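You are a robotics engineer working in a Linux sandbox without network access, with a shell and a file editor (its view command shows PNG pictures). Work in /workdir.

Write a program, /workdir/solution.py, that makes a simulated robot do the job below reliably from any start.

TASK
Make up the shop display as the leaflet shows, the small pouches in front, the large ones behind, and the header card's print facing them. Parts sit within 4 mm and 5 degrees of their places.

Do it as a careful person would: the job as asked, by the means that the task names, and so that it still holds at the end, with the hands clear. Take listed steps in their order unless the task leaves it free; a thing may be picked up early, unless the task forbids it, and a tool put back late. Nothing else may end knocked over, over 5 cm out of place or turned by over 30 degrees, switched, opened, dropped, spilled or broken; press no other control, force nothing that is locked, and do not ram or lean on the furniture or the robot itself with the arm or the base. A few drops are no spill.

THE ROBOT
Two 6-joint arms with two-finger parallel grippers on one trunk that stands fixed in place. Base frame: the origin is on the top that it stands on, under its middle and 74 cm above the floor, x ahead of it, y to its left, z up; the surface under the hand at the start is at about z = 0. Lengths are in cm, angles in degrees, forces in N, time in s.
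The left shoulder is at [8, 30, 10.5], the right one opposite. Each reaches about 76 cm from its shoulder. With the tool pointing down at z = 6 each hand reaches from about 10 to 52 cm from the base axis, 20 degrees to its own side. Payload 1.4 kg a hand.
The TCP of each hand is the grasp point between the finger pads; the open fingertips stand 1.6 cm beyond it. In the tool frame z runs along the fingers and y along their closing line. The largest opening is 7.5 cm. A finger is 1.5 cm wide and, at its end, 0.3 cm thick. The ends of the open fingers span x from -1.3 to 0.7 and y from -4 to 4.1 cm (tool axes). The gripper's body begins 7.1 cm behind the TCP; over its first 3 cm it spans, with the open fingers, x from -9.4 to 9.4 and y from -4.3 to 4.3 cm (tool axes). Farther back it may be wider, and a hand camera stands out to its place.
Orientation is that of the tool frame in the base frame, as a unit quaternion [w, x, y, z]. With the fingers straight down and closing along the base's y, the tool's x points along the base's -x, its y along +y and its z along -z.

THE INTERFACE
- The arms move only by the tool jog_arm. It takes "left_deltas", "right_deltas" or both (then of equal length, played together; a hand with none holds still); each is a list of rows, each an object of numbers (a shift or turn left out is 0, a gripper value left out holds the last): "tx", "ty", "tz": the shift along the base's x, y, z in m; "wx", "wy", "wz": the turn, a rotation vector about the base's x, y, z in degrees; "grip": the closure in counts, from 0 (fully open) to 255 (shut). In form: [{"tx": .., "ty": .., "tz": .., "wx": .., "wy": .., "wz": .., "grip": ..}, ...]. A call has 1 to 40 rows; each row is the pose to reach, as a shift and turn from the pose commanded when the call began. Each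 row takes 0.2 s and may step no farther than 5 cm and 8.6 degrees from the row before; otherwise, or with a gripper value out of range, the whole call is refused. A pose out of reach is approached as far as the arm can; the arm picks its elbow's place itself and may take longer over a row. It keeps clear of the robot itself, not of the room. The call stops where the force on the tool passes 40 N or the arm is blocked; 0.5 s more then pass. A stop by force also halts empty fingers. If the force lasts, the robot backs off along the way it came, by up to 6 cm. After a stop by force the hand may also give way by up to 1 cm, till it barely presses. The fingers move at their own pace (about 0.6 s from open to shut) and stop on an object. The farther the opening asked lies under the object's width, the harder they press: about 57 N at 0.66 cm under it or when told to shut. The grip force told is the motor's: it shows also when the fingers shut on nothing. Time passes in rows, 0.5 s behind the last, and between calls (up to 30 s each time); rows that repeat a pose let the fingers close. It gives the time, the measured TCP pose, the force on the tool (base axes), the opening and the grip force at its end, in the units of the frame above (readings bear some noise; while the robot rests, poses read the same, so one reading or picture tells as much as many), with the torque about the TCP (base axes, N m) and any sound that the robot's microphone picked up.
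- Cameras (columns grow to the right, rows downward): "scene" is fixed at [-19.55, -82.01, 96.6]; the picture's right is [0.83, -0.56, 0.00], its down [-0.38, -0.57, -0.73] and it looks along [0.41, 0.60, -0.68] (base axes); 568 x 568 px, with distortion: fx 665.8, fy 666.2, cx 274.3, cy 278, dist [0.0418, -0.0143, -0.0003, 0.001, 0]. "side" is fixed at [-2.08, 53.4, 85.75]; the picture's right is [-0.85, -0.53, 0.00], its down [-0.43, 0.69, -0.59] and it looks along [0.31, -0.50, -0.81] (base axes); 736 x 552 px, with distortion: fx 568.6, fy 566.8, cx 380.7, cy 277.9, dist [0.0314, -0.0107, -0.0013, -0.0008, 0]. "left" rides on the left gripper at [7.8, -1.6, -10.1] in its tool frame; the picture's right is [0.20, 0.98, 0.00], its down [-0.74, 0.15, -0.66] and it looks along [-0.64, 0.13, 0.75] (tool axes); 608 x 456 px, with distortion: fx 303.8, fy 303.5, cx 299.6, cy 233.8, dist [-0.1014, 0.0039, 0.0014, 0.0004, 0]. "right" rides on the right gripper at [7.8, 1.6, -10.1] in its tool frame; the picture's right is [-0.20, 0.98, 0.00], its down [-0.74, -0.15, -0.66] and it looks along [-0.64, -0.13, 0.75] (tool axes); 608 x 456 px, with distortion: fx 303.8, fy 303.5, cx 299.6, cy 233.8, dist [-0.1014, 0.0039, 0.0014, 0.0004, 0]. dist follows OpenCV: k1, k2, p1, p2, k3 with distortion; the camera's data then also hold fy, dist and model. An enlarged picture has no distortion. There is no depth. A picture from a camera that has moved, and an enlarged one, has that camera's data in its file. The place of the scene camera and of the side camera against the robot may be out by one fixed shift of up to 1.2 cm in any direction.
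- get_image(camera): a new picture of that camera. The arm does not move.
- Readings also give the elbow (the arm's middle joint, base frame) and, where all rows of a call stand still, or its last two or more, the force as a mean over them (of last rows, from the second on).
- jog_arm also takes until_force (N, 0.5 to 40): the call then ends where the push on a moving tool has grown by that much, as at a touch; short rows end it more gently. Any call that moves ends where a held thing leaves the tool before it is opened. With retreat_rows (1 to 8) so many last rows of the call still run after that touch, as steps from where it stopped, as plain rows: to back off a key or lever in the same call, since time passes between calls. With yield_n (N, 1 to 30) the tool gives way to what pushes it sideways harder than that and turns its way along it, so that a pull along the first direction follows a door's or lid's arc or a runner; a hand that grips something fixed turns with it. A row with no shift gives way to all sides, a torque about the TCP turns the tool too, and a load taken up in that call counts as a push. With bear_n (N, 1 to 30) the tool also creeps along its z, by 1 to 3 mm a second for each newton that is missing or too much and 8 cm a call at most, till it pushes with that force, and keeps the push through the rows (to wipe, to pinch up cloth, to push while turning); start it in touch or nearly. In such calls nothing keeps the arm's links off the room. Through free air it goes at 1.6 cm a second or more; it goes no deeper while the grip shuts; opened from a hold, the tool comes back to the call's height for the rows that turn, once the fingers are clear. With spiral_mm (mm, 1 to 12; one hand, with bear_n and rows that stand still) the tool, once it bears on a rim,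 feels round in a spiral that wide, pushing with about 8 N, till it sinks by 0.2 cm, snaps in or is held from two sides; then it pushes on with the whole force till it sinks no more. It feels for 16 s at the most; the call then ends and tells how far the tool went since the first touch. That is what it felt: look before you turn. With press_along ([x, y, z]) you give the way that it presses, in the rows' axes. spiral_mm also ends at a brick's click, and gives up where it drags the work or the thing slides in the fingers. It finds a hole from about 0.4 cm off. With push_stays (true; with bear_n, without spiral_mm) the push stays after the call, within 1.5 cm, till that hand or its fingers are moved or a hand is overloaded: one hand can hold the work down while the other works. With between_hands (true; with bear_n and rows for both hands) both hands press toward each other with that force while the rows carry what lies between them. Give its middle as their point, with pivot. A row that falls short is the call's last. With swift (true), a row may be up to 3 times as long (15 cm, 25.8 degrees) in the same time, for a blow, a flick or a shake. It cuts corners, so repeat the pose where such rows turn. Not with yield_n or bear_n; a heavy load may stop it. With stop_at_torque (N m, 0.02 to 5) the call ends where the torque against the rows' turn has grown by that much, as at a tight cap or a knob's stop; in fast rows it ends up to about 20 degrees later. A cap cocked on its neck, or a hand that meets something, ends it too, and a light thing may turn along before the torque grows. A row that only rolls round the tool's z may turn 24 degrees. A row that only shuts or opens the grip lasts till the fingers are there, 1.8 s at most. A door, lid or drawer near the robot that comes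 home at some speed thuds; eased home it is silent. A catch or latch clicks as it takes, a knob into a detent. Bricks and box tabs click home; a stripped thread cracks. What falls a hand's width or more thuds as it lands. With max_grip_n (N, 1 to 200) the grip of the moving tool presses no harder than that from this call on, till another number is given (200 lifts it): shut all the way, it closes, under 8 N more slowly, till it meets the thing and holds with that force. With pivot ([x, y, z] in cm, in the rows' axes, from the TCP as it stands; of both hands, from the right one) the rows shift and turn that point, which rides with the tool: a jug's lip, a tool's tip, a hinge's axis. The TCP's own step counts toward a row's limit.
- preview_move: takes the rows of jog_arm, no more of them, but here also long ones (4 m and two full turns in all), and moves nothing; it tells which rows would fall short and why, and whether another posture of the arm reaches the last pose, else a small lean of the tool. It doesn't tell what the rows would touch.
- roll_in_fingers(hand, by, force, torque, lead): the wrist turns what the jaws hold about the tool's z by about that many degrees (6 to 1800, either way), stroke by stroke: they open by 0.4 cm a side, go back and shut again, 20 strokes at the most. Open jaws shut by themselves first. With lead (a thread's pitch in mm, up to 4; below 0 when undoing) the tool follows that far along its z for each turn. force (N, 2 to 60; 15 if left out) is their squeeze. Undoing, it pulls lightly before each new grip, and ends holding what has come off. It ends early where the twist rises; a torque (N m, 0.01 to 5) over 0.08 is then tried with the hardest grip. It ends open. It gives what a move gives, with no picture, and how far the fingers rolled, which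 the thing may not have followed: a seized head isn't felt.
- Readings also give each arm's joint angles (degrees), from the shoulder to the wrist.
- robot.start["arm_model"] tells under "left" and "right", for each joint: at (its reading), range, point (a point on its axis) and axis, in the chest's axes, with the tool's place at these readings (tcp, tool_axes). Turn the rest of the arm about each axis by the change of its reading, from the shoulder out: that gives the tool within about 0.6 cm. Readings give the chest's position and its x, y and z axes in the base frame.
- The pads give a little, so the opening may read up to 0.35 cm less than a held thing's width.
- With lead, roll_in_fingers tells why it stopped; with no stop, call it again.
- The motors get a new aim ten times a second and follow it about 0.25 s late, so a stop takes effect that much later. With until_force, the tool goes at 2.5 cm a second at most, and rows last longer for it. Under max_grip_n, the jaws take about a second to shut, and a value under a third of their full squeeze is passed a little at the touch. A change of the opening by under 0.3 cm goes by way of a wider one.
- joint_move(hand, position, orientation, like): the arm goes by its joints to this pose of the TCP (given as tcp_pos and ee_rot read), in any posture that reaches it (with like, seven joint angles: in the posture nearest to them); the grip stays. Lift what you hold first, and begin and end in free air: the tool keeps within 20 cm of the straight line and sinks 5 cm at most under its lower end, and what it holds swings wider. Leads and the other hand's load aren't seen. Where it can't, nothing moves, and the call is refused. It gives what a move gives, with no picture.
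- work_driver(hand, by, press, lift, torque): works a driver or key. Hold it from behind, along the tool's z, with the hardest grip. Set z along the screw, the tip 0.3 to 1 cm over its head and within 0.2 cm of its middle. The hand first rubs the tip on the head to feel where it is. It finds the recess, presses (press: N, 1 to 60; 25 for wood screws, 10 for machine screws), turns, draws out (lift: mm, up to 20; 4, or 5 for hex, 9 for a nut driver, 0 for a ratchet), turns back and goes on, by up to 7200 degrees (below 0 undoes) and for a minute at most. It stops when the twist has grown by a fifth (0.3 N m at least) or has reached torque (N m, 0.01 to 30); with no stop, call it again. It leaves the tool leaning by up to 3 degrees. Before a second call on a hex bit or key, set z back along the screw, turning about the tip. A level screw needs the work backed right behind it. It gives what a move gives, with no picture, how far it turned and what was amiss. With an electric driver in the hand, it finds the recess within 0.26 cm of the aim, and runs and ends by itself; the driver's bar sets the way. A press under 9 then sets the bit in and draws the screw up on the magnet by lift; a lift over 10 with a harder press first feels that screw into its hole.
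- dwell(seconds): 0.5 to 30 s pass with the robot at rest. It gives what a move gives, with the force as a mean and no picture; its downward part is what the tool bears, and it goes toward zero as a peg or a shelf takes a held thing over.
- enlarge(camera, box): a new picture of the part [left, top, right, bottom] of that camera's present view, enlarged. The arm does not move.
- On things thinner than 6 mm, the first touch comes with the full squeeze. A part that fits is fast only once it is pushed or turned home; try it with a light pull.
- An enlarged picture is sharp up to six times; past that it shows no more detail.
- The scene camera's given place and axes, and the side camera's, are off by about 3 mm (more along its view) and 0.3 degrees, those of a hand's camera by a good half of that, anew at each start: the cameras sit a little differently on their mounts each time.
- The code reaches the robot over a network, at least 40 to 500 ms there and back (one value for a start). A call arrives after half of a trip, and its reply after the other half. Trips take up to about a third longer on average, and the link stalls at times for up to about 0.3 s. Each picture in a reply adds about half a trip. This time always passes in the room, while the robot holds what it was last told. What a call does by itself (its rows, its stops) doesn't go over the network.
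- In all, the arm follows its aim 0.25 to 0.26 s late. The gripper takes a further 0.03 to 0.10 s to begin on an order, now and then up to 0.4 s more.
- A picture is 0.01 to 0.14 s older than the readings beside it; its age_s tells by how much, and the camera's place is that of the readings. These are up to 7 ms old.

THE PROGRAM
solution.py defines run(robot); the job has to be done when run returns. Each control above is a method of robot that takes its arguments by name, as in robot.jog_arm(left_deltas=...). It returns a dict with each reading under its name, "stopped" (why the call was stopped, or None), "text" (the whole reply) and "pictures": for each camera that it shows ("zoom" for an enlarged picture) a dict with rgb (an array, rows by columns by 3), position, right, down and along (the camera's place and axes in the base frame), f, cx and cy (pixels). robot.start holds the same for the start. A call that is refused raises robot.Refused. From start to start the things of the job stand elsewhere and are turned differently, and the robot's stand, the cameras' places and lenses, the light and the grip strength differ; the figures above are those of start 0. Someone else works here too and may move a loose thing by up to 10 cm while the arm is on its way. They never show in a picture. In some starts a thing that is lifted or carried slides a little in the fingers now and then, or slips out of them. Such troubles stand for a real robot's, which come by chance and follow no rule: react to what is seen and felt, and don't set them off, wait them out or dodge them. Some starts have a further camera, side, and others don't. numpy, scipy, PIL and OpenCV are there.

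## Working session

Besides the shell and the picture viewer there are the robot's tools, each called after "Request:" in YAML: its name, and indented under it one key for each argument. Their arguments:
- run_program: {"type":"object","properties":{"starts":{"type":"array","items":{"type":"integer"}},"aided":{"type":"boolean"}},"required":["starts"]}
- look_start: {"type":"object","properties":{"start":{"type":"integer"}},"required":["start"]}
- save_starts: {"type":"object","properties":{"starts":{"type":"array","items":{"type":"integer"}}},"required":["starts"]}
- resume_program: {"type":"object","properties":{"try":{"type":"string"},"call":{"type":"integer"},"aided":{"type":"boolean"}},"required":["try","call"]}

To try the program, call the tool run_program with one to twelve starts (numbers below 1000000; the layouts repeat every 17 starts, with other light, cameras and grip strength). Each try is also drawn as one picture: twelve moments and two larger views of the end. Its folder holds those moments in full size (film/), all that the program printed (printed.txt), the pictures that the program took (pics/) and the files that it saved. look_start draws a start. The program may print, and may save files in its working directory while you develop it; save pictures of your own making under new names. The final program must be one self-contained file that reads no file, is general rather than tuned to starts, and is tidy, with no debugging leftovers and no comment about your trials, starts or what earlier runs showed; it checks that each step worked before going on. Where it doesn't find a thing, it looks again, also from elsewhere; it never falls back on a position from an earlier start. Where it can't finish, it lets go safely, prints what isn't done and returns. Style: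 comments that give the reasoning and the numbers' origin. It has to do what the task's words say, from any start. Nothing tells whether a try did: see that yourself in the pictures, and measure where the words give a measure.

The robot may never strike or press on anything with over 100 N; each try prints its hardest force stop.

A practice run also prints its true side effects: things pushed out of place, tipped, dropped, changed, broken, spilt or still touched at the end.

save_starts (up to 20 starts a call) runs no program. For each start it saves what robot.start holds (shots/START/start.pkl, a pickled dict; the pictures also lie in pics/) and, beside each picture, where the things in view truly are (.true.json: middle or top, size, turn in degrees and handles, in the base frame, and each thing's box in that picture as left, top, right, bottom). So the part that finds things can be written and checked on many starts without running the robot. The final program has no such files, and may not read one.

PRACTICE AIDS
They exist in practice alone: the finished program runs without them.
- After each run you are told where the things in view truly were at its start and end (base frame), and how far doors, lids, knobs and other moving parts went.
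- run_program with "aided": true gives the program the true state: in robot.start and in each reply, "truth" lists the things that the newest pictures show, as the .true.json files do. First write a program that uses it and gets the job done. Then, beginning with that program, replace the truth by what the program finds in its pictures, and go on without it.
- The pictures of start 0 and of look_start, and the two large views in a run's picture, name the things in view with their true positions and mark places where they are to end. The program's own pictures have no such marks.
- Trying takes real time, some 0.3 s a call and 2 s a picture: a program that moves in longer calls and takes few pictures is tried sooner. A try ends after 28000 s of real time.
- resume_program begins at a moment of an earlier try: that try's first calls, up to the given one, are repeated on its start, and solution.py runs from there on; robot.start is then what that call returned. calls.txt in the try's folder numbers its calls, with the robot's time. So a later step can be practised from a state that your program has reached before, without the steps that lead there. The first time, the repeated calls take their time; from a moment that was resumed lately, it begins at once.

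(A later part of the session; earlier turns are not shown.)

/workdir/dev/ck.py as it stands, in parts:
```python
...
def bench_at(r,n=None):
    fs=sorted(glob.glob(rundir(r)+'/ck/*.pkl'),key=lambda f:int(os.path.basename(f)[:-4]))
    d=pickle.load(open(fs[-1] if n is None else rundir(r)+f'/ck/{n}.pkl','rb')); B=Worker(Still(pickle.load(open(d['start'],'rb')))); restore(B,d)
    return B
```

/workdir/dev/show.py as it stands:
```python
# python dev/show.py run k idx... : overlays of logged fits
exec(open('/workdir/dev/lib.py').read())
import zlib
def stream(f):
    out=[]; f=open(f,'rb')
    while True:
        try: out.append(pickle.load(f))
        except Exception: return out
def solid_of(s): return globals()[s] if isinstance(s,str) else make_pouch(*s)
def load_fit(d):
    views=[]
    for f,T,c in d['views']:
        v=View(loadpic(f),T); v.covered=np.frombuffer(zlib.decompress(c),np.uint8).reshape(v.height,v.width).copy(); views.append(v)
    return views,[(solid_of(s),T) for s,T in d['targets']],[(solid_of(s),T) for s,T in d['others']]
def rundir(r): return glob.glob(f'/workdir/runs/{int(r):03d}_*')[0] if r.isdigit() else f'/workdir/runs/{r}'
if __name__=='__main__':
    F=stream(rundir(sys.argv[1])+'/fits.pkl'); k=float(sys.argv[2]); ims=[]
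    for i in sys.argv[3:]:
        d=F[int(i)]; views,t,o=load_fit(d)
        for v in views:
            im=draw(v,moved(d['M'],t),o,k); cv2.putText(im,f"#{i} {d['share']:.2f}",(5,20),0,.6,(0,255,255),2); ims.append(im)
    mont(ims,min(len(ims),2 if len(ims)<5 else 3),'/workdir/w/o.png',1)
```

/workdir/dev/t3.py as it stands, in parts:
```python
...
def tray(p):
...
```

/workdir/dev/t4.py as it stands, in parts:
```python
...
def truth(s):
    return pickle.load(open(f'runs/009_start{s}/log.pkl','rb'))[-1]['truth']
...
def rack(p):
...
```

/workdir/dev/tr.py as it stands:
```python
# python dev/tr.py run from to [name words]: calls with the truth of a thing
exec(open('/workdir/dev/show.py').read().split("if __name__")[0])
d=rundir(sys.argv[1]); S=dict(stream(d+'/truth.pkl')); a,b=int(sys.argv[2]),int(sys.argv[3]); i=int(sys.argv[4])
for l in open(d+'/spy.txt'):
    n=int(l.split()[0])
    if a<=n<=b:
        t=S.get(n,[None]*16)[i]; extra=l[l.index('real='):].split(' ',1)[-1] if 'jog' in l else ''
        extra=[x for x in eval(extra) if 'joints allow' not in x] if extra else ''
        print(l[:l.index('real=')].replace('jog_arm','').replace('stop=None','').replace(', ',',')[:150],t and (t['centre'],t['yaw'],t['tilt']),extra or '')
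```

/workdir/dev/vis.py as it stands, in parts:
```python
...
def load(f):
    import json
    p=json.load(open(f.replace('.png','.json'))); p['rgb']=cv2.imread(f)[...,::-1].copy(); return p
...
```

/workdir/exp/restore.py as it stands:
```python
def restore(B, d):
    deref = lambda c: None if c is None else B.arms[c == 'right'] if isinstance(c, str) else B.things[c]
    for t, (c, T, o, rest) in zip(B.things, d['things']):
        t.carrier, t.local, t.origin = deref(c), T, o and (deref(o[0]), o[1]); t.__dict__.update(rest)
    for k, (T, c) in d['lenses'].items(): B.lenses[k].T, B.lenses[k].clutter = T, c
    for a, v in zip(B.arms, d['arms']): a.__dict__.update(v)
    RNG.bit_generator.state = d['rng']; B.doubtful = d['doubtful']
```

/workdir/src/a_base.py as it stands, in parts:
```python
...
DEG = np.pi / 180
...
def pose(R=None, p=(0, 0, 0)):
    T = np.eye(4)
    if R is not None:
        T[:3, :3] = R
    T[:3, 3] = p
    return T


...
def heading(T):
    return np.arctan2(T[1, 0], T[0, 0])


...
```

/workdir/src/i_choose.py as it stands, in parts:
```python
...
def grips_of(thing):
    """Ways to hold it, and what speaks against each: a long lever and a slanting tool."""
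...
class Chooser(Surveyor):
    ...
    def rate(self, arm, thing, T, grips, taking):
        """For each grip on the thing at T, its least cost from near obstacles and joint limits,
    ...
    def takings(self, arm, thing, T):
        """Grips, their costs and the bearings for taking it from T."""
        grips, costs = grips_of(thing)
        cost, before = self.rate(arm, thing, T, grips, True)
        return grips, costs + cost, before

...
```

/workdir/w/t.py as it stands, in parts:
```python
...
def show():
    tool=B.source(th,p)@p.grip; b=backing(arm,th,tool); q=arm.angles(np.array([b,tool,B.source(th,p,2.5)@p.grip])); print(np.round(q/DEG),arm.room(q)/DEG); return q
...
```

```bash
cd /workdir && cat src/j_handle.py; cat exp/hooks.py exp/dbg.py w/L.sh w/ed.py
```

```text
# ------------------------------------------------------------------- picking and placing

TIPS = np.array([(0, 0, 1.6), (0, 0, -1.6)])


def in_fingers(thing, opening):
    """The opening reads 4.2 on a pouch, 0.2 on a card and 0 on nothing."""
    return 3.6 < opening < 4.9 if thing.round else 0.08 < opening < 0.55


def foot(thing):
    """The points that go in first: a pouch's middle, a card's two corners."""
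    return np.outer([0] if thing.round else [-1, 1], (thing.solid.high[0], 0, 0))


class Handler(Chooser):
    """Takes a thing and sets it down, measuring each step in close-up pictures."""

    # Measuring

    def sight(self, arm, thing):
        """Find a thing exactly, as this arm reckons, before it is gripped."""
        view, carrier = self.look(arm), thing.carrier
        if isinstance(carrier, Thing) and not self.follow_up([view], carrier, spread((1.0, 1.0, 0.4), (0.6, 0.6, 2.5))):
            raise Surprise(f"the {carrier.name} isn't where it was")
        T, others = thing.pose, self.but([thing])
        if carrier is None:
            T, colour = flatten(T), thing.solid.materials[0]
            fits = {height: Fit([view], [(make_pouch(height, colour), T)], others, T[:3, 3], spread((0.9, 0.9, 0.3), (0.8, 0.8, 0)))
                    for height in POUCH_HEIGHTS}
            fit = fits[thing.solid.high[2]]
            if not fit.good or fit.share < max(other.share for other in fits.values()) - 0.05:
                raise Surprise(f"the {thing.name} isn't where it was")
        else:
            leeway = (0.5, 1.0) if thing.held else (0.2, 0.5) if thing.round else ((0.3, 0.05, 0.05), (1.0, 0.1, 0.2))
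            fit = Fit([view], [(thing.solid, T)], others, T[:3, 3], spread(*leeway, T))
        if fit.good:
            thing.put(fit.M @ T, carrier)

    def views_of_tray(self, arm, thing):
        """Pictures whose cameras are all placed by the tray, as this arm reckons it. The hand's
        own camera sees a card edge on, so for a card the other cameras look too."""
        view = self.look(arm)
        views = [view] if self.follow_up([view], self.tray, spread((0.6, 0.6, 0.3), (0.5, 0.5, 1.2))) else []
        if not thing.round or not views:
            more = [self.look(self.other(arm))] + self.fixed_views(np.vstack([self.tray.points(), thing.points()]))
            views += [view for view in more if self.register_near(view).firm]
        if not views:
            raise Surprise("the tray isn't where it was")
        return views

    def measure(self, thing, views):
        """Find how the thing lies in the fingers. The pads fix its middle plane, but for the error
        of the camera's mount; within that plane it may be as before, have slid, or even have swung round."""
        arm, level = thing.carrier, thing.local.copy()
        if not in_fingers(thing, arm.opening):
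            raise Surprise(f"the {thing.name} has slipped out")
        level[1, :3] = unit(level[1, :3] * (1, 1, 0) if thing.round else level[1, :3] * (0, 1, 0))
        u, _, vt = np.linalg.svd(level[:3, :3] * [[1], [100], [1]])
        T, tool = arm.pose @ pose(u @ vt, level[:3, 3] * (1, 0, 1)), arm.pose

        def fitted(cm, degrees, swing=0):
            start = tool @ turn(1, swing * DEG) @ inv(tool) @ T
            fit = Fit(views, [(thing.solid, start)], self.but([thing]), tool[:3, 3], spread((cm, 0.08, cm), (0.4, degrees, 0.4), tool))
            return fit.share * fit.good - 0.05 * cm - 0.1 * bool(swing), fit.M @ start

        results = [fitted(0.2, 0.8), fitted(0.9, 6)]
        if max(result[0] for result in results) < 0.55:
            results += [fitted(0.9, 6, swing) for swing in range(-75, 76, 15) if swing]
        merit, T = max(results, key=lambda result: result[0])
        if merit > 0.45:
            thing.put(T, arm)
        return merit > 0.45

    def inspect(self, thing, views):
        """Measure how a thing stands in the tray."""
        T, others = thing.pose, self.but([thing])
        if thing.round:
            T = self.tray.pose @ shift(*thing.local[:2, 3], FLOOR)
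            leeways = ((0.25, 0.25, 0.03), (0.2, 0.2, 0)), (0.7, (8, 8, 0))
        else:
            leeways = ((0.12, 0.04, 0.05), (1.0, 0.1, 0.05)), ((0.2, 0.2, 0.8), (2, 2, 0.5))
        seated, loose = (Fit(views, [(thing.solid, T)], others, T[:3, 3], spread(*leeway, T)) for leeway in leeways)
        fit = loose if loose.share > seated.share + 0.15 else seated
        if fit.good:
            thing.put(fit.M @ T, self.tray)
        elif fit.expected > 40 and fit.share < 0.4:
            raise Surprise(f"the {thing.name} isn't where it was set down")

    # Gripping

    def way_back(self, arm, thing, tool):
        """Poses a centimetre apart from the tool pose to the backed one, as far as they are in reach."""
        poses = between(tool, backing(arm, thing, tool))
        return [tool, *itertools.takewhile(lambda T: arm.room(arm.angles(T)) > -0.5 * DEG, poses)]

    def close_on(self, arm, thing, tool):
        """From the backed pose to the tool pose, and shut; or else back again."""
        way = self.way_back(arm, thing, tool)
        planner = Planner(arm, self.spheres(arm), self.obstacles(arm, [thing], postures=[]))
        if not planner.clearance(arm.angles(np.array(way))).min() > -0.3:
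            raise Trouble(f"something is in the way to the {thing.name}")
        try:
            arm.line(way[-1], way[:4][-1], pace=1.5)
            arm.settle(TIPS, 0.2, 2)
            arm.line(tool)
            arm.settle(TIPS, 0.15, 2)
            arm.settle(TIPS, 0.4, 2)
            if arm.miss(TIPS) > 0.5:
                raise Surprise(f"the hand has met something at the {thing.name}")
            arm.grip(0)
            if not in_fingers(thing, arm.opening):
                raise Surprise(f"the fingers missed the {thing.name}")
        except Trouble:
            self.back_off(arm, thing, way[-1])
            raise

    def back_off(self, arm, thing, backed, taking=True):
        arm.relax()
        arm.grip(gape(thing, taking))
        arm.line(backed, pace=1.5)

    def let_go(self, thing, carrier):
        arm = thing.carrier
        thing.put(thing.pose, carrier)
        self.back_off(arm, thing, self.way_back(arm, thing, arm.pose)[-1], False)

    def lift(self, arm):
        """Straight up, as far as the arm can, till fingers and load are higher than any pouch."""
        centres, radii = self.body(arm)
        height = TALLEST["pouch"] + 1 - (centres[:, 2] - radii)[self.spheres(arm)[:, 0] == 6].min()
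        if height > 0.5:
            column = arm.column(forward(arm.base, arm.aim), height)
            with suppress(NoWay):
                self.give_way(self.other(arm), column[::-3], 0.3)
            arm.follow(column, 1.5)

    def give_way(self, arm, postures, margin):
        """Park the arm if it is in the way of the other in these postures."""
        planner = self.planner(arm, postures=postures)
        if planner.clearance(arm.q) < min(margin, self.planner(arm, postures=[]).clearance(arm.q)):
            self.park(arm, WORK_AREA, postures=postures)

    # Moving things

    def make_room(self, thing, plan):
        """The other hand keeps out of the way; when a card is to go in, it watches from the side."""
        arm, watcher = plan.arm, self.other(plan.arm)
        poses = [] if thing.held else [self.source(thing, plan)]
        poses += [] if plan.after is None else [self.target(thing, plan), self.target(thing, plan, DEPTH + 0.6)]
        tools, T = np.array(poses) @ plan.grip, poses[-1]
        postures = np.array([*arm.angles(backing(arm, thing, tools[:2])), *arm.angles(tools)])
        postures = np.vstack([q for tool in tools[:2] for q in arm.column(tool, 12)[:0:-6]] + [postures])
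        postures = postures[np.isfinite(postures).all(1)]

        def broadside(_, view):
            return (0.2 + abs(unit(view.eye - T[:3, 3]) @ T[:3, 1])) / norm(view.eye - T[:3, 3])

        if not thing.round and plan.after is not None:
            points = np.vstack([thing.points(T)[::3], apply(self.tray.pose, RIM)])
            with suppress(NoWay):
                return self.travel(watcher, self.viewpoints(watcher, points, self.group(self.tray), (26, 48), broadside, postures), 2.5)
        self.give_way(watcher, np.vstack([np.linspace(postures[0], postures[-1], 4), postures]), 1.5)

    def fetch(self, thing, plan):
        arm = plan.arm
        arm.grip(gape(thing, True))
        self.travel(arm, [arm.angles(backing(arm, thing, self.source(thing, plan) @ plan.grip))], floor=TALLEST["pouch"])
        self.glance()
        self.sight(arm, thing)
        tool, lifted = (self.source(thing, plan, height) @ plan.grip for height in (0, depth_at(thing, True) + 1))
        self.close_on(arm, thing, tool)
        thing.origin, thing.carrier, thing.local = (thing.carrier, thing.local), arm, inv(plan.grip)
        arm.line(lifted, pace=0.8)
        self.lift(arm)

    def pass_on(self, card):
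        giver, taker = card.carrier, self.other(card.carrier)
        gives, takes, grip = self.meeting(card)
        self.park(taker, WORK_AREA, postures=np.linspace(giver.q, gives, 4))
        self.travel(giver, [gives], floor=TALLEST["pouch"])
        taker.grip(gape(card, True))
        self.travel(taker, [takes[1]], floor=TALLEST["pouch"])
        self.sight(taker, card)
        self.close_on(taker, card, card.pose @ grip)
        card.carrier, card.local = taker, inv(grip)
        self.back_off(giver, card, giver.pose @ shift(z=-8))

    def bring(self, thing, plan):
        """Carry it to 3 cm over the tray's rim; that leaves room in case it has slid down. A card's
        far end can sink by more, so a card is looked at from higher up first."""
        def column():
            return plan.arm.column(self.target(thing, plan, DEPTH + 1.0) @ inv(thing.local), 6.0, thing.local[:3, 3])

        arm = plan.arm
        self.travel(arm, column()[::-2], floor=TALLEST["pouch"])
        if not thing.round:
            before = thing.pose
            self.locate_held(thing, plan)
            if norm(thing.points() - thing.points(before)).max() > 2:
                raise Trouble(f"the {thing.name} has turned in the fingers")
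        arm.follow([arm.aim] * 2 + [q for q in column()[::-1] if forward(arm.base, q)[2, 3] < arm.pose[2, 3]][:-2], 1.5)

    def lower(self, thing, T, tolerance, tries=3, pace=0.6):
        """Move the held thing to T. Friction leaves it up to 2 mm high, or 4 mm for a moment when a
        joint breaks loose; if it stays that high, it has met something."""
        arm, points = thing.carrier, apply(thing.local, foot(thing))
        arm.line(T @ inv(thing.local), pace=pace)
        for count in (tries, 1, 1):
            arm.settle(points, tolerance, count)
            if (apply(thing.pose, foot(thing)) - apply(T, foot(thing)))[:, 2].max() < 0.38:
                return
        raise Trouble(f"the {thing.name} doesn't go in")

    def touch_down(self, thing, T, press):
        """The last millimetres down to T, aiming a little below it; gives the height that is left."""
        arm = thing.carrier
        for attempt in range(3):
            height = (apply(thing.pose, foot(thing)) - apply(T, foot(thing)))[:, 2].max()
            if attempt and height < 0.12:
                break
            arm.line(shift(z=-np.clip(height + press, 0.2, 0.8 if attempt == 0 else 0.35)) @ forward(arm.base, arm.aim), pace=0.4)
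        return (apply(thing.pose, foot(thing)) - apply(T, foot(thing)))[:, 2].max()

    def locate_held(self, thing, plan):
        views = self.views_of_tray(plan.arm, thing) if plan.place is None else [self.look(plan.arm)]
        return self.measure(thing, views)

    def stand(self, pouch, plan):
        if not self.locate_held(pouch, plan):
            raise Trouble(f"the {pouch.name} isn't seen in the fingers")
        self.lower(pouch, self.target(pouch, plan, DEPTH + 0.5), 0.25, pace=1.0)
        self.lower(pouch, self.target(pouch, plan, DEPTH - 0.8), 0.3, 2)
        self.lower(pouch, self.target(pouch, plan, 0.7), 0.3, 2, 1.0)
        self.locate_held(pouch, plan)
        self.lower(pouch, self.target(pouch, plan, 0.45), 0.1, 4)
        self.touch_down(pouch, self.target(pouch, plan), 0.1)
        self.let_go(pouch, self.tray if plan.place is None else None)

    def insert(self, card, plan):
        """A card is only 2 mm shorter than its place. So one end goes in first, a little inside
        its wall, and slides up to that; the other end is then sure to clear its own."""
        arm, half = plan.arm, card.solid.high[0]
        play, extra = 0.2 if card.solid is HEADER else 0.1, 0.08 * (card.failures % 3)

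        def at(end, height, inside, rise):
            slope = shift(end * (half + play - inside)) @ turn(1, end * rise / (2 * half)) @ shift(-end * half)
            return self.target(card, plan, height) @ slope

        end = max((-1, 1), key=lambda end: arm.room(arm.angles(at(end, DEPTH + 0.6, 0.28, 1.0) @ inv(card.local))))
        seen = self.locate_held(card, plan)
        self.lower(card, at(end, DEPTH + 0.6, 0.28 + extra, 1.0), 0.12, 4)
        if not (self.locate_held(card, plan) or seen):
            raise Trouble(f"the {card.name} isn't seen in the fingers")
        self.lower(card, at(end, DEPTH + 0.25, 0.28 + extra, 1.0), 0.12, 4)
        self.lower(card, at(end, DEPTH - 0.6, 0.28 + extra, 1.0), 0.12, 2)
        self.lower(card, at(end, DEPTH - 0.6, -0.12 - extra, 1.0), 0.12, 3)
        self.lower(card, at(end, DEPTH - 1.2, -0.12 - extra, 0.0), 0.12, 2)
        self.lower(card, at(end, 0.8, play, 0.0), 0.15, 2)
        self.locate_held(card, plan)
        self.lower(card, at(end, 0.4, play, 0.0), 0.1, 2)
        arm.line(at(end, 0.0, play, 0.0) @ inv(card.local), pace=0.4)
        if self.touch_down(card, self.target(card, plan), 0.3) > 0.5:
            raise Trouble(f"the {card.name} doesn't go home")
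        self.let_go(card, self.tray)
        card.local = card.goal @ turn(2, plan.after[0])

    def move(self, thing):
        """One stage of its way to its goal."""
        plan = self.plan(thing)
        if not thing.held or plan.after is not None:
            self.make_room(thing, plan)
        if not thing.held:
            self.fetch(thing, plan)
        if plan.after is None:
            return self.pass_on(thing)
        self.bring(thing, plan)
        (self.stand if thing.round else self.insert)(thing, plan)
        if thing.placed:
            self.inspect(thing, self.views_of_tray(plan.arm, thing))
for _n in 'give_way get_ready survey overview locate_leaflet locate_tray locate_rack locate_pouches complete calibrate make_room fetch pass_on bring stand insert let_go check get_clear let_go_safely glance plan move'.split():
    if hasattr(Worker, _n): traced(Worker, _n)
_move = Worker.move
def move(s, thing, *a):
    checkpoint(s); log('=== MOVE', thing.name)
    if OPT.get('stop') == thing.name: raise SystemExit
    r = _move(s, thing, *a)
    if thing.placed: log('   OFFSET', thing.name, f'{offset(thing):.2f}', thing.local[:3, 3] - thing.goal[:3, 3])
    return r
Worker.move = move
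_news = Worker.news
def news(s, views):
    r = _news(s, views); log('   news', r); return r
Worker.news = news
_settle = Arm.settle
def settle(s, points, *a):
    n = SPY.n; _settle(s, points, *a)
    log('   settle', SPY.n - n, (apply(s.pose, points) - apply(forward(s.base, s.aim), points)).ravel(), 'F', s.reply[s.hand + '_wrist_force'])
Arm.settle = settle
_measure = Worker.measure
def measure(s, thing, views):
    before = thing.local.copy(); r = _measure(s, thing, views); d = difference(before, thing.local); d[:3] = apply(thing.local @ inv(before), (0, 0, 0))
    log('   MEASURED', thing.name, r, d * np.repeat((1, 1 / DEG), 3)); return r
Worker.measure = measure
# ---- practice tail: logging, checkpoints
import json, os, pickle, sys, time, traceback, zlib, glob
np.set_printoptions(precision=2, suppress=True, linewidth=200)
OPT = eval(open('/workdir/exp/opt.txt').read())
LOG = open('log.txt', 'w', buffering=1)
class Spy:
    def __init__(s, robot):
        s.r, s.n, s.t, s.start, s.Refused, s.truth, s.pics = robot, 0, 0, robot.start, robot.Refused, {}, 0
        s.t0 = time.time(); s.tag(robot.start)
    def tag(s, r):
        os.makedirs('my', exist_ok=True)
        for k, p in r.get('pictures', {}).items():
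            p['file'] = os.path.abspath(f'my/{s.n:04d}_{k}.png'); cv2.imwrite(p['file'], p['rgb'][..., ::-1], [cv2.IMWRITE_PNG_COMPRESSION, 1])
            json.dump({a: np.asarray(b).tolist() for a, b in p.items() if a != 'rgb'}, open(p['file'][:-4] + '.json', 'w'))
        tr = r.get('truth')
        if tr:
            TRUTH.write(pickle.dumps((s.n, tr))); TRUTH.flush()
            if len(tr) == len(s.truth) and BENCH:
                tcps = [a.pose[:3, 3] for a in BENCH[0].arms if len(BENCH[0].group(a))]
                for a, b in zip(s.truth, tr):
                    d = norm(np.subtract(a['centre'], b['centre']))
                    if (d > 0.35 or abs(a['tilt'] - b['tilt']) > 4) and not (tcps and a['name'].split()[:2] == [t for t in BENCH[0].things if isinstance(t.carrier, Arm)][0].name.split()[:2]):
                        log('** TRUTH', b['name'], a['centre'], '->', b['centre'], 'yaw', a['yaw'], b['yaw'], 'tilt', a['tilt'], b['tilt'])
            s.truth = tr
    def __getattr__(s, name):
        def f(**k):
            t = time.time()
            try: r = getattr(s.r, name)(**k)
            except s.Refused as e:
                log('REFUSED', name, e); raise
            s.n += 1; s.tag(r); s.t = r.get('t', s.t); s.pics += name in ('get_image', 'enlarge')
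            h = 'left' if 'left_deltas' in k or k.get('hand') == 'left' else 'right'
            if name in ('jog_arm', 'joint_move'):
                rows = k.get(h + '_deltas', [])
                txt = [l for l in r['text'].split('\n') if not l.startswith(('left_', 'right_', 'chest', 't:'))]
                CALLS.write(f"{s.n} t={s.t:.1f} {name} {h} rows={len(rows)} {rows[-1].get('grip', '') if rows else ''} tcp={r[h + '_tcp_pos']} F={r[h + '_wrist_force']} M={r[h + '_moment']} op={r[h + '_opening']} gf={r[h + '_gripper_force']} stop={r['stopped']} real={time.time() - t:.1f} {txt}\n")
                if r['stopped']: log('STOPPED', r['stopped'])
            else: CALLS.write(f"{s.n} {name} {k} real={time.time() - t:.1f}\n")
            return r
        return f
CALLS = open('spy.txt', 'w', buffering=1); TRUTH = open('truth.pkl', 'wb'); FITS = open('fits.pkl', 'wb'); NF = [0]
def log(*a): print(f'[{SPY.n} t={SPY.t:.0f} r={time.time() - SPY.t0:.0f}]', *a, file=LOG)
def sid(s):
    for n in ('TRAY', 'RACK', 'LEAFLET', 'LONG', 'SHORT', 'HEADER'):
        if globals()[n] is s: return n
    return (float(s.high[2]), int(s.materials[0]))
_vi = View.__init__
def _view(s, picture, T=None): _vi(s, picture, T); s.file = picture.get('file')
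View.__init__ = _view
_fi = Fit.__init__
def _fit(s, views, targets, others, centre, covariance, search=True):
    t = time.time(); _fi(s, views, targets, others, centre, covariance, search)
    f = sys._getframe(1); who = []
    while f and len(who) < 3:
        if f.f_code.co_name[0] not in '<_': who.append(f.f_code.co_name)
        f = f.f_back
    FITS.write(pickle.dumps(dict(n=SPY.n, who=who, views=[(v.file, v.T, zlib.compress(v.covered.tobytes())) for v in views], targets=[(sid(a), T) for a, T in targets],
        others=[(sid(a), T) for a, T in others], centre=centre, cov=covariance, M=s.M, share=s.share, count=s.count, search=search))); FITS.flush()
    x = getattr(s, 'x', np.zeros(6)); sd = np.sqrt(np.diag(s.covariance)); k = np.repeat((1, 1 / DEG), 3)
    if 'best_fitting' not in who: log(f'   fit#{NF[0]}', '<'.join(who), sid(targets[0][0]), f'views={len(views)} share={s.share:.2f} worst={s.worst:.2f} n={s.count} x={x * k} sd={sd * k} {time.time() - t:.1f}s')
    NF[0] += 1
Fit.__init__ = _fit
def brief(a):
    if isinstance(a, Thing): return a.name
    if isinstance(a, Arm): return a.hand
    if isinstance(a, Plan): return f'Plan({a.cost:.1f} {a.arm.hand} grip={a.grip[:3, 3]} {np.arctan2(a.grip[0, 2], -a.grip[2, 2]) / DEG:.0f} {"+" if a.grip[1, 1] > 0 else "-"} {a.before / DEG} {None if a.after is None else a.after / DEG} {None if a.place is None else a.place[:2, 3]})'
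    if isinstance(a, (int, float, str, bool, np.floating, np.bool_)): return f'{a:.2f}' if isinstance(a, float) else str(a)
    return ''
def traced(cls, name):
    f = getattr(cls, name)
    def g(s, *a, **k):
        log('>', name, *[brief(x) for x in a])
        try: return f(s, *a, **k)
        except Exception as e:
            if not hasattr(e, 'told'): e.told = 1; log('!!', name, repr(e), '' if isinstance(e, Trouble) else traceback.format_exc())
            raise
    setattr(cls, name, g)
def snapshot(B):
    ref = lambda c: None if c is None else c.hand if isinstance(c, Arm) else B.things.index(c)
    return dict(n=SPY.n, start=START, things=[(ref(t.carrier), t.local, t.origin and (ref(t.origin[0]), t.origin[1]), {k: v for k, v in t.__dict__.items() if k not in ('carrier', 'local', 'solid', 'goal', 'name', 'origin')}) for t in B.things],
                lenses={k: (v.T, v.clutter) for k, v in B.lenses.items()}, doubtful=B.doubtful,
                arms=[{k: v for k, v in a.__dict__.items() if k not in ('robot', 'lens')} | dict(reply={k: v for k, v in a.reply.items() if k != 'pictures'}) for a in B.arms], rng=RNG.bit_generator.state)
BENCH = []; _bi = Bench.__init__
def _bench(s, robot): _bi(s, robot); BENCH.append(s)
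Bench.__init__ = _bench
def checkpoint(B):
    os.makedirs('ck', exist_ok=True); pickle.dump(snapshot(B), open(f'ck/{SPY.n}.pkl', 'wb')); log('CHECKPOINT', SPY.n)
exec(open('/workdir/exp/restore.py').read())
exec(open('/workdir/exp/hooks.py').read())
_run = run
def run(robot):
    global SPY, START
    SPY = Spy(robot); START = os.path.abspath('start.pkl')
    if OPT.get('resume'):
        d = pickle.load(open(OPT['resume'], 'rb')); START = d['start']; SPY.start = pickle.load(open(START, 'rb')); SPY.n = d['n']
        Worker.get_ready = lambda s: restore(s, d)
    else: pickle.dump(dict(robot.start), open(START, 'wb'))
    try: _run(SPY)
    except BaseException as e:
        log(traceback.format_exc()); print('EXC', repr(e)[:300]); checkpoint(BENCH[0])
    checkpoint(BENCH[0]); log('OFFSETS', [f'{offset(t):.2f}' for t in BENCH[0].order])
    log('END'); print(f'calls {SPY.n} pics {SPY.pics} t={SPY.t:.0f} real={time.time() - SPY.t0:.0f}')
L () 
{ 
    awk -v a=$2 -v b=$3 '{n=substr($1,2)+0} n>=a&&n<=b' runs/$1/log.txt | sed -E 's/ t=[0-9]+ r=[0-9]+//; s/ +/ /g; s/<[a-z_]*<g//; s/ sd=.*//' | cut -c1-190
}
T () 
{ 
    python dev/tr.py $@ | sed -E 's/ t=[0-9.]+ +/ /; s/ op=.* gf=[0-9.]+ +/ /' | grep -v -E 'get_image|enlarge' | cut -c1-150
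}
def sub(f,a,b):
    f='/workdir/src/'+f; s=open(f).read(); assert s.count(a)==1,(f,a,s.count(a)); open(f,'w').write(s.replace(a,b))
def cut(f,a,b,new):
    f='/workdir/src/'+f; s=open(f).read(); assert s.count(a)==1,(f,a,s.count(a)); i=s.index(a); j=len(s) if b is None else s.index(b,i); open(f,'w').write(s[:i]+new+s[j:])
```

```bash
cd /workdir && . w/L.sh; L 022_start115 780 860 | grep -v settle | head -70; cat dev/h5.py dev/ck.py; ls runs/022_start115/ck | sort -n | tail -12
```

```text
[783] > let_go large green pouch tray
[787] fit#478 fitted<follow_up<views_of_tray TRAY views=1 share=0.80 worst=0.79 n=330 x=[ 0.04 0.05 0.13 0.14 -0.24 0.05]
[787] fit#479 inspect (10.7, 7) views=1 share=0.98 worst=0.90 n=55 x=[-0.03 -0.05 0. -0.01 -0.01 -0. ]
[787] fit#480 inspect (10.7, 7) views=1 share=0.98 worst=0.90 n=53 x=[-0.09 -0.1 0.1 -0.6 0.02 -0. ]
[787] OFFSET large green pouch 0.05 [0.04 0.02 0. ]
[787] > check
[794] > glance
[796] news 0
[798] fit#481 register<register_near<check TRAY views=1 share=0.86 worst=0.83 n=791 x=[-0.2 0.02 -0.11 -0.09 -0.22 0.09]
[798] fit#482 register<register_near<check TRAY views=1 share=0.79 worst=0.74 n=842 x=[-0.07 -0.08 -0.06 -0.01 0.08 0.02]
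[798] fit#483 register<register_near<check TRAY views=1 share=0.94 worst=0.90 n=1528 x=[ 0.45 -0.1 0.28 -0.08 0.3 0.1 ]
[798] fit#484 register<register_near<check TRAY views=1 share=0.92 worst=0.90 n=1499 x=[ 0.64 -0.08 0.62 -0.1 0.29 0.08]
[798] fit#485 inspect SHORT views=4 share=0.92 worst=0.45 n=91 x=[ 0.01 0. 0. -0.05 -0. 0. ]
[798] fit#486 inspect SHORT views=4 share=0.91 worst=0.45 n=92 x=[ 0.01 -0.01 0.04 0.01 -0.1 0.01]
[798] fit#487 inspect SHORT views=4 share=0.90 worst=0.72 n=142 x=[ 0.01 0. 0. -0.09 -0.01 0. ]
[798] fit#488 inspect SHORT views=4 share=0.90 worst=0.74 n=143 x=[ 0.02 0. 0.02 -0.07 -0.11 0.08]
[798] fit#489 inspect SHORT views=4 share=0.97 worst=0.78 n=164 x=[ 0.01 0.01 0.01 -0.26 -0.01 0. ]
[798] fit#490 inspect SHORT views=4 share=0.97 worst=0.78 n=164 x=[ 0.01 0.01 0.01 -0.18 0.06 0.11]
[798] fit#491 inspect LONG views=4 share=0.94 worst=0.79 n=186 x=[-0.01 -0.01 -0. -0. -0.3 0. ]
[798] fit#492 inspect LONG views=4 share=0.93 worst=0.76 n=186 x=[-0.02 -0.02 0. -0.06 -0.2 0.01]
[798] fit#493 inspect LONG views=4 share=0.85 worst=0.68 n=100 x=[-0. 0.01 -0. -0. -0.07 0. ]
[798] fit#494 inspect LONG views=4 share=0.83 worst=0.75 n=98 x=[-0.01 0.03 -0. -0.04 -0.06 0.02]
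[798] fit#495 inspect (7.1, 4) views=4 share=0.93 worst=0.89 n=143 x=[-0.02 0.01 -0. 0. -0.01 -0. ]
[798] fit#496 inspect (7.1, 4) views=4 share=0.93 worst=0.89 n=144 x=[ 0.02 0.06 0.01 0.55 -0.48 0. ]
[798] fit#497 inspect (7.1, 5) views=4 share=0.90 worst=0.84 n=163 x=[-0.01 0.02 0. -0. -0.01 -0. ]
[798] fit#498 inspect (7.1, 5) views=4 share=0.89 worst=0.83 n=160 x=[ 0.04 0.01 0.02 -0.04 -0.73 -0. ]
[798] fit#499 inspect (7.1, 6) views=4 share=0.91 worst=0.89 n=188 x=[-0.03 -0.02 -0. -0. -0.01 -0. ]
[798] fit#500 inspect (7.1, 6) views=4 share=0.91 worst=0.89 n=187 x=[ 0.02 -0.03 0. -0.11 -0.62 -0. ]
[798] fit#501 inspect (7.1, 7) views=4 share=0.88 worst=0.82 n=164 x=[-0.02 -0.03 -0. 0. -0.01 -0. ]
[798] fit#502 inspect (7.1, 7) views=4 share=0.87 worst=0.82 n=162 x=[ 0.05 -0.01 -0.03 0.02 -0.62 -0. ]
[798] fit#503 inspect (8.9, 4) views=4 share=0.88 worst=0.81 n=151 x=[-0.02 -0.03 -0. 0.01 -0. 0. ]
[798] fit#504 inspect (8.9, 4) views=4 share=0.88 worst=0.81 n=152 x=[ 0.03 0.01 -0.05 0.06 -0.1 -0. ]
[798] fit#505 inspect (8.9, 5) views=4 share=0.92 worst=0.88 n=174 x=[ 0.01 -0.04 0. 0. -0.01 -0. ]
[798] fit#506 inspect (8.9, 5) views=4 share=0.91 worst=0.87 n=172 x=[ 0.04 -0.04 0.03 0.12 -0.46 -0. ]
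[798] fit#507 inspect (8.9, 6) views=4 share=0.86 worst=0.83 n=165 x=[ 0.01 -0.05 -0. 0.01 -0. 0. ]
[798] fit#508 inspect (8.9, 6) views=4 share=0.87 worst=0.84 n=165 x=[ 0.02 -0.03 -0.02 0.08 -0.03 0. ]
[798] fit#509 inspect (8.9, 7) views=4 share=0.93 worst=0.89 n=174 x=[ 0.03 -0.01 0. -0. -0.01 -0. ]
[798] fit#510 inspect (8.9, 7) views=4 share=0.91 worst=0.87 n=171 x=[ 0.09 0.01 0.01 0.18 -0.63 -0. ]
[798] fit#511 inspect (10.7, 4) views=4 share=0.86 worst=0.79 n=128 x=[ 0.01 -0.02 -0. 0.01 -0. 0. ]
[798] fit#512 inspect (10.7, 4) views=4 share=0.86 worst=0.79 n=126 x=[ 0.09 0.09 0. 0.71 -0.46 0. ]
[798] fit#513 inspect (10.7, 5) views=4 share=0.90 worst=0.85 n=173 x=[-0.01 -0.03 -0. 0.01 0. 0. ]
[798] fit#514 inspect (10.7, 5) views=4 share=0.90 worst=0.86 n=172 x=[-0.02 -0.01 -0.03 0.09 0.27 0. ]
[798] fit#515 inspect (10.7, 6) views=4 share=0.88 worst=0.84 n=178 x=[ 0.02 -0.03 -0. 0.02 0.01 0. ]
[798] fit#516 inspect (10.7, 6) views=4 share=0.89 worst=0.85 n=179 x=[-0.02 0.05 -0.02 0.56 0.38 0. ]
[798] fit#517 inspect (10.7, 7) views=4 share=0.93 worst=0.91 n=184 x=[-0. -0.03 -0. 0. -0. -0. ]
[798] fit#518 inspect (10.7, 7) views=4 share=0.93 worst=0.91 n=183 x=[ 0.02 -0.01 0. 0.1 -0.19 -0. ]
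[798] CHECKPOINT 798
[798] === MOVE header card
[798] > move header card
[798] > plan header card
[798] > make_room header card Plan(20.2 left grip=[ 0. 0. 12.2] -20 - [0. 3.] None None)
[798] > give_way right 1.50
[798] > fetch header card Plan(20.2 left grip=[ 0. 0. 12.2] -20 - [0. 3.] None None)
[800] > glance
[802] news 0
[803] fit#519 fitted<follow_up<sight RACK views=1 share=0.56 worst=0.52 n=153 x=[-0.1 0.27 0.21 0.14 -0.04 0.39]
[803] fit#520 fitted<follow_up<sight HEADER views=1 share=0.81 worst=0.52 n=119 x=[-0.01 -0.01 -0. -2.13 3.37 -0.1 ]
[803] fit#521 fitted<follow_up<sight RACK views=1 share=0.67 worst=0.57 n=280 x=[-0.03 -0.01 -0.04 0.11 0.22 -0.16]
[803] fit#522 sight HEADER views=1 share=0.96 worst=0.52 n=138 x=[-0.03 0.01 -0. -0.05 0.08 -0. ]
[806] ** TRUTH header card [28.1, 57.1, 9.0] -> [27.3, 56.5, 9.0] yaw -58.0 -58.0 tilt 5 3
[807] > give_way right 0.30
[808] > pass_on header card
[808] !! pass_on Trouble("the hands can't pass on the header card") 
[808] > get_clear
[810] > give_way right 0.30
[811] CHECKPOINT 811
[811] === MOVE header card
[811] > move header card
[811] > plan header card
[811] > pass_on header card
exec(open('/workdir/dev/ck.py').read())
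for n in sys.argv[1:]:
    B=bench_at('020_start109',int(n)); h=B.cards[5]; print(n,h.carrier.hand, inv(h.local)[:3,3])
    for _ in range(2):
        t=time.time()
        try:
            g,k,grip=B.meeting(h); T=forward(h.carrier.base,g)@h.local
            print(T[:3,3].round(0),f'slant {slant(T)/DEG:.0f}',grip[:3,3],f'{np.arctan2(grip[0,2],-grip[2,2])/DEG:.0f}',(g/DEG).round(0),(k[0]/DEG).round(0),f'{time.time()-t:.0f}s')
        except Trouble as e: print(e)
import resource; print(resource.getrusage(0).ru_maxrss/1e3,'MB')
exec(open('/workdir/dev/show.py').read().split("if __name__")[0])
exec(open('/workdir/exp/restore.py').read())
class Still:
    def __init__(s,start): s.start=start
def bench_at(r,n=None):
    fs=sorted(glob.glob(rundir(r)+'/ck/*.pkl'),key=lambda f:int(os.path.basename(f)[:-4]))
    d=pickle.load(open(fs[-1] if n is None else rundir(r)+f'/ck/{n}.pkl','rb')); B=Worker(Still(pickle.load(open(d['start'],'rb')))); restore(B,d)
    return B
702.pkl
727.pkl
756.pkl
798.pkl
811.pkl
814.pkl
822.pkl
824.pkl
826.pkl
834.pkl
836.pkl
845.pkl
```

```bash
cd /workdir && cat > dev/h6.py <<'E'
exec(open('/workdir/dev/ck.py').read())
def desc(g): return f'x={g[0,3]:5.1f} z={g[2,3]:4.1f} t={np.arctan2(g[0,2],-g[2,2])/DEG:4.0f}{"+" if g[1,1]>0 else "-"}'
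B=bench_at(sys.argv[1],int(sys.argv[2])); h=B.cards[5]
print('tray',B.tray.pose[:3,3],heading(B.tray.pose)/DEG,'rack',B.rack.pose[:3,3],heading(B.rack.pose)/DEG)
grips,costs=grips_of(h); print(len(grips))
for arm in B.arms:
    t=time.time()
    on=costs+B.rate(arm,h,B.tray.pose@h.goal,grips,False)[0]
    print(arm.hand,'place:',np.isfinite(on).sum(),f'{time.time()-t:.1f}s')
    for i in on.argsort()[:8]:
        if np.isfinite(on[i]): print('   ',desc(grips[i]),f'{on[i]:.1f}')
    if not h.held:
        g,c,b=B.takings(arm,h,h.standing); print(arm.hand,'take:',np.isfinite(c).sum())
        for i in c.argsort()[:8]:
            if np.isfinite(c[i]): print('   ',desc(grips[i]),f'{c[i]:.1f}')
E
python dev/h6.py 022_start115 798; python dev/h6.py 022_start126 $(ls runs/022_start126/ck | sort -n | sed 's/.pkl//' | awk '$1>780' | head -1); ls runs/022_start126/ck | sort -n | tail; . w/L.sh; L 022_start126 795 860 | grep -v -E 'settle|fit#'
```

```text
tray [37.164 19.303  0.126] -88.85153116508256 rack [18.891 50.584  0.   ] -57.85302872125682
974
left place: 0 0.1s
left take: 336
    x=  0.0 z=12.2 t= -20- 0.2
    x=  0.0 z=11.1 t=   0+ 0.2
    x=  2.5 z=11.1 t=   0+ 0.3
    x= -2.5 z=11.1 t=   0+ 0.3
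    x=  0.0 z=12.2 t= -10- 0.3
    x= -2.5 z=12.2 t= -10- 0.4
    x= -2.5 z=13.5 t= -20- 0.4
    x= -2.5 z=12.2 t= -20- 0.4
right place: 48 0.3s
    x=  8.5 z=12.2 t= -70- 2.1
    x=  8.5 z=13.5 t= -70- 2.1
    x=  8.5 z=15.0 t= -80- 2.2
    x=  8.5 z=13.5 t= -80- 2.2
    x=  8.5 z=12.2 t= -80- 2.2
    x=  8.5 z=15.0 t= -70- 2.2
    x= 10.0 z=13.5 t= -70- 2.4
    x= 10.0 z=12.2 t= -70- 2.4
right take: 0
tray [35.623 20.413  0.032] -47.07422274792009 rack [60.131 42.891  0.   ] -142.10203613754615
974
left place: 191 1.4s
    x= -2.5 z=15.0 t=  30+ 0.3
    x=  0.0 z=12.2 t=  20+ 0.4
    x= -2.5 z=15.0 t=  40+ 0.4
    x= -2.5 z=13.5 t=  30+ 0.5
    x= -5.0 z=13.5 t=  20+ 0.6
    x= -5.0 z=13.5 t=  40+ 0.6
    x= -5.0 z=15.0 t=  30+ 0.6
    x=  2.5 z=13.5 t=  20+ 0.7
left take: 34
    x=  7.0 z=15.0 t= -60- 1.3
    x=  8.5 z=13.5 t= -50- 1.6
    x=  7.0 z=15.0 t= -50- 1.6
    x=  8.5 z=15.0 t= -60- 1.6
    x=  8.5 z=15.0 t= -50- 1.7
    x=  8.5 z=13.5 t= -60- 1.8
    x= 10.0 z=13.5 t= -50- 1.8
    x=  5.0 z=15.0 t= -50- 1.9
right place: 0 0.1s
right take: 0
682.pkl
709.pkl
732.pkl
760.pkl
801.pkl
815.pkl
817.pkl
831.pkl
843.pkl
906.pkl
[797] > glance
[799] news 0
[801] CHECKPOINT 801
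[801] === MOVE header card
[801] > move header card
[801] > plan header card
[801] > make_room header card Plan(21.3 left grip=[ 7. 0. 15.] -60 - [0. 0.] None None)
[801] > give_way right 1.50
[801] > fetch header card Plan(21.3 left grip=[ 7. 0. 15.] -60 - [0. 0.] None None)
[803] > glance
[805] news 0
[810] ** TRUTH header card [66.5, 35.6, 9.0] -> [66.2, 35.9, 9.1] yaw -142.0 -142.0 tilt 5 1
[811] > give_way right 0.30
[812] > pass_on header card
[812] !! pass_on Trouble("the hands can't pass on the header card") 
[812] > get_clear
[814] > give_way right 0.30
[815] CHECKPOINT 815
[815] === MOVE header card
[815] > move header card
[815] > plan header card
[815] > pass_on header card
[815] !! pass_on Trouble("the hands can't pass on the header card") 
[815] > get_clear
[817] CHECKPOINT 817
[817] === MOVE header card
[817] > move header card
[817] > plan header card
[817] > pass_on header card
[831] CHECKPOINT 831
[831] === MOVE header card
[831] > move header card
[831] > plan header card
[831] > pass_on header card
[843] CHECKPOINT 843
[843] === MOVE header card
[843] > move header card
[843] > plan header card
[843] > make_room header card Plan(0.4 left grip=[-0. 0. 12.2] 20 + [0. 0.] [0. 0.] None)
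[845] > bring header card Plan(0.4 left grip=[-0. 0. 12.2] 20 + [0. 0.] [0. 0.] None)
[851] MEASURED header card True [-0.69 0.12 0.36 0.11 -3.17 0.1 ]
[852] > insert header card Plan(0.4 left grip=[-0. 0. 12.2] 20 + [0. 0.] [0. 0.] None)
[856] MEASURED header card True [-0.03 -0.01 -0.02 -0.04 -0.17 0.02]
```

```bash
cd /workdir && . w/L.sh; L 022_start126 709 735 | grep -v -E 'fit#' | head -50; sed -n '716,722p' runs/022_start126/spy.txt | cut -c1-420; cat dev/tr.py
```

```text
[709] OFFSET large orange pouch 0.07 [ 0.01 0.07 -0. ]
[709] CHECKPOINT 709
[709] === MOVE large red pouch
[709] > move large red pouch
[709] > plan large red pouch
[709] > make_room large red pouch Plan(0.8 left grip=[0. 0. 8.7] 16 + [315. 0.] [30. 0.] None)
[709] > give_way right 1.50
[709] > fetch large red pouch Plan(0.8 left grip=[0. 0. 8.7] 16 + [315. 0.] [30. 0.] None)
[711] > glance
[713] news 4
[716] settle 1 [0.03 0.11 0.02 0.03 0.12 0.02] F [-0.5, 1.2, -0.5]
[717] settle 0 [0.02 0.08 0.11 0.01 0.07 0.1 ] F [-3.1, 4.3, -3.6]
[717] settle 0 [0.02 0.08 0.11 0.01 0.07 0.1 ] F [-3.1, 4.3, -3.6]
[719] > give_way right 0.30
[720] STOPPED stopped in row 17 (left hand): the held thing left the tool; the commanded pose is now the measured one
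[721] !! fetch Surprise('the left arm stopped in row 17 (left hand): the held thing left the tool; the commanded pose is now the measured one') 
[721] > get_clear
[724] > survey
[726] > overview
[730] > locate_leaflet 
[730] > locate_tray 
[732] > locate_rack 
[732] > locate_pouches 
[732] news 0
[732] > complete 
[732] CHECKPOINT 732
[732] === MOVE large red pouch
[732] > move large red pouch
[732] > plan large red pouch
[732] > make_room large red pouch Plan(1.1 left grip=[0. 0. 8.7] 24 + [315. 0.] [30. 0.] None)
[732] > give_way right 1.50
[732] > fetch large red pouch Plan(1.1 left grip=[0. 0. 8.7] 24 + [315. 0.] [30. 0.] None)
[734] > glance
716 t=1184.1 jog_arm left rows=3  tcp=[34.79, -4.41, 11.5] F=[-0.5, 1.2, -0.5] M=[0.02, 0.05, -0.05] op=6.78 gf=0.1 stop=None real=1.1 ["left joints allow a turn about the tool's z of: [120.0, -110.0]"]
717 t=1185.5 jog_arm left rows=4  tcp=[34.75, -4.45, 8.78] F=[-3.1, 4.3, -3.6] M=[-0.06, -0.04, 0.07] op=6.78 gf=0.0 stop=None real=1.2 ["left joints allow a turn about the tool's z of: [120.0, -110.0]"]
718 t=1186.9 jog_arm left rows=3 255 tcp=[34.68, -4.53, 8.63] F=[1.9, -2.9, 2.4] M=[0.07, 0.03, 0.04] op=4.26 gf=52.2 stop=None real=1.4 ["left joints allow a turn about the tool's z of: [120.0, -110.0]"]
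719 t=1188.4 jog_arm left rows=4  tcp=[34.61, -4.49, 10.97] F=[-7.8, 10.0, -5.5] M=[-0.03, -0.05, -0.03] op=4.26 gf=51.8 stop=None real=1.8 ["left joints allow a turn about the tool's z of: [120.0, -110.0]"]
720 t=1192.8 jog_arm left rows=17  tcp=[34.85, -4.68, 20.68] F=[0.7, 0.5, -0.5] M=[0.03, 0.01, 0.04] op=0.0 gf=26.1 stop=stopped in row 17 (left hand): the held thing left the tool; the commanded pose is now the measured one real=4.8 ["left joints allow a turn about the tool's z of: [120.0, -110.0]", 'heard: thud', 'stopped in row 17 (left hand): the held thing left the tool; the commanded pose is now the measured on
721 t=1193.5 joint_move left rows=0  tcp=[34.88, -4.65, 20.69] F=[-1.3, 0.2, -0.4] M=[-0.02, 0.0, 0.02] op=0.0 gf=26.8 stop=None real=0.9 []
722 t=1194.4 jog_arm left rows=1  tcp=[34.9, -4.64, 20.69] F=[0.0, 0.6, -0.9] M=[0.02, 0.01, 0.01] op=0.0 gf=26.1 stop=None real=0.7 ["left joints allow a turn about the tool's z of: [120.0, -110.0]"]
# python dev/tr.py run from to [name words]: calls with the truth of a thing
exec(open('/workdir/dev/show.py').read().split("if __name__")[0])
d=rundir(sys.argv[1]); S=dict(stream(d+'/truth.pkl')); a,b=int(sys.argv[2]),int(sys.argv[3]); i=int(sys.argv[4])
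for l in open(d+'/spy.txt'):
    n=int(l.split()[0])
    if a<=n<=b:
        t=S.get(n,[None]*16)[i]; extra=l[l.index('real='):].split(' ',1)[-1] if 'jog' in l else ''
        extra=[x for x in eval(extra) if 'joints allow' not in x] if extra else ''
        print(l[:l.index('real=')].replace('jog_arm','').replace('stop=None','').replace(', ',',')[:150],t and (t['centre'],t['yaw'],t['tilt']),extra or '')
```

```bash
cd /workdir && cat > dev/tt.py <<'E'
exec(open('/workdir/dev/show.py').read().split("if __name__")[0])
S=dict(stream(rundir(sys.argv[1])+'/truth.pkl'))
for n in sys.argv[2:]:
    print(n)
    for t in S[int(n)]: print('  ',t['name'],t['centre'],t['yaw'],t['tilt'])
E
python dev/tt.py 022_start126 720; . w/L.sh; L 022_start126 732 742 | grep -E 'sight|Plan' | head; python - <<'E'
import pickle,numpy as np
for n in (709,732):
    d=pickle.load(open(f'/workdir/runs/022_start126/ck/{n}.pkl','rb')); print(n,d['things'][-2][1][:3,3])
E
grep -l "left the tool" runs/*/spy.txt; grep -c thud runs/0{17,18,19,20,21,22}*/spy.txt | grep -v ':0'; ls runs | wc -l; df -h /workdir | tail -1
```

```text
720
   display tray [36.0, 20.6, 2.2] -47.0 0
   short divider [31.4, 25.1, 2.5] -137.0 0
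   short divider [35.7, 20.4, 2.5] -137.0 1
   short divider [40.1, 15.7, 2.5] -137.0 0
   long divider [33.4, 18.2, 2.5] 133.0 0
   long divider [38.1, 22.5, 2.5] 133.0 0
   header card [66.5, 35.6, 9.0] -142.0 5
   small blue pouch [24.6, 23.3, 4.2] -106.0 0
   small orange pouch [28.9, 18.5, 4.2] -13.0 0
   small red pouch [33.2, 13.7, 4.2] -105.0 0
   small green pouch [37.7, 9.1, 4.2] -82.0 0
   medium blue pouch [29.4, 27.5, 5.1] -31.0 0
   medium orange pouch [33.7, 22.8, 5.1] -128.0 0
   medium red pouch [38.0, 18.2, 5.1] -10.0 0
   medium green pouch [42.5, 13.3, 5.1] -102.0 0
   large blue pouch [34.0, 31.9, 6.0] -138.0 0
[732] > make_room large red pouch Plan(1.1 left grip=[0. 0. 8.7] 24 + [315. 0.] [30. 0.] None)
[732] > fetch large red pouch Plan(1.1 left grip=[0. 0. 8.7] 24 + [315. 0.] [30. 0.] None)
[737] fit#589 sight (7.1, 6) views=1 share=0.34 worst=0.32 n=20 x=[-0.09 -0.25 0.01 0.02 -0.04 -0. ]
[737] fit#590 sight (8.9, 6) views=1 share=0.38 worst=0.33 n=23 x=[-0.08 -0.27 -0.03 0.01 -0.08 -0. ]
[737] fit#591 sight (10.7, 6) views=1 share=0.94 worst=0.84 n=61 x=[-0.1 -0.24 0.03 -0.11 -0.16 -0. ]
[742] > bring large red pouch Plan(1.1 left grip=[0. 0. 8.7] 24 + [315. 0.] [30. 0.] None)
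709 [33.9 -5.5  0. ]
732 [34.5 -6.1  0. ]
runs/022_start126/spy.txt
runs/022_start126/spy.txt:1
61
/dev/vda        252G  8.2G   73G  11% /grep: runs/018*/spy.txt: No such file or directory
grep: runs/019*/spy.txt: No such file or directory
grep: runs/021*/spy.txt: No such file or directory
```

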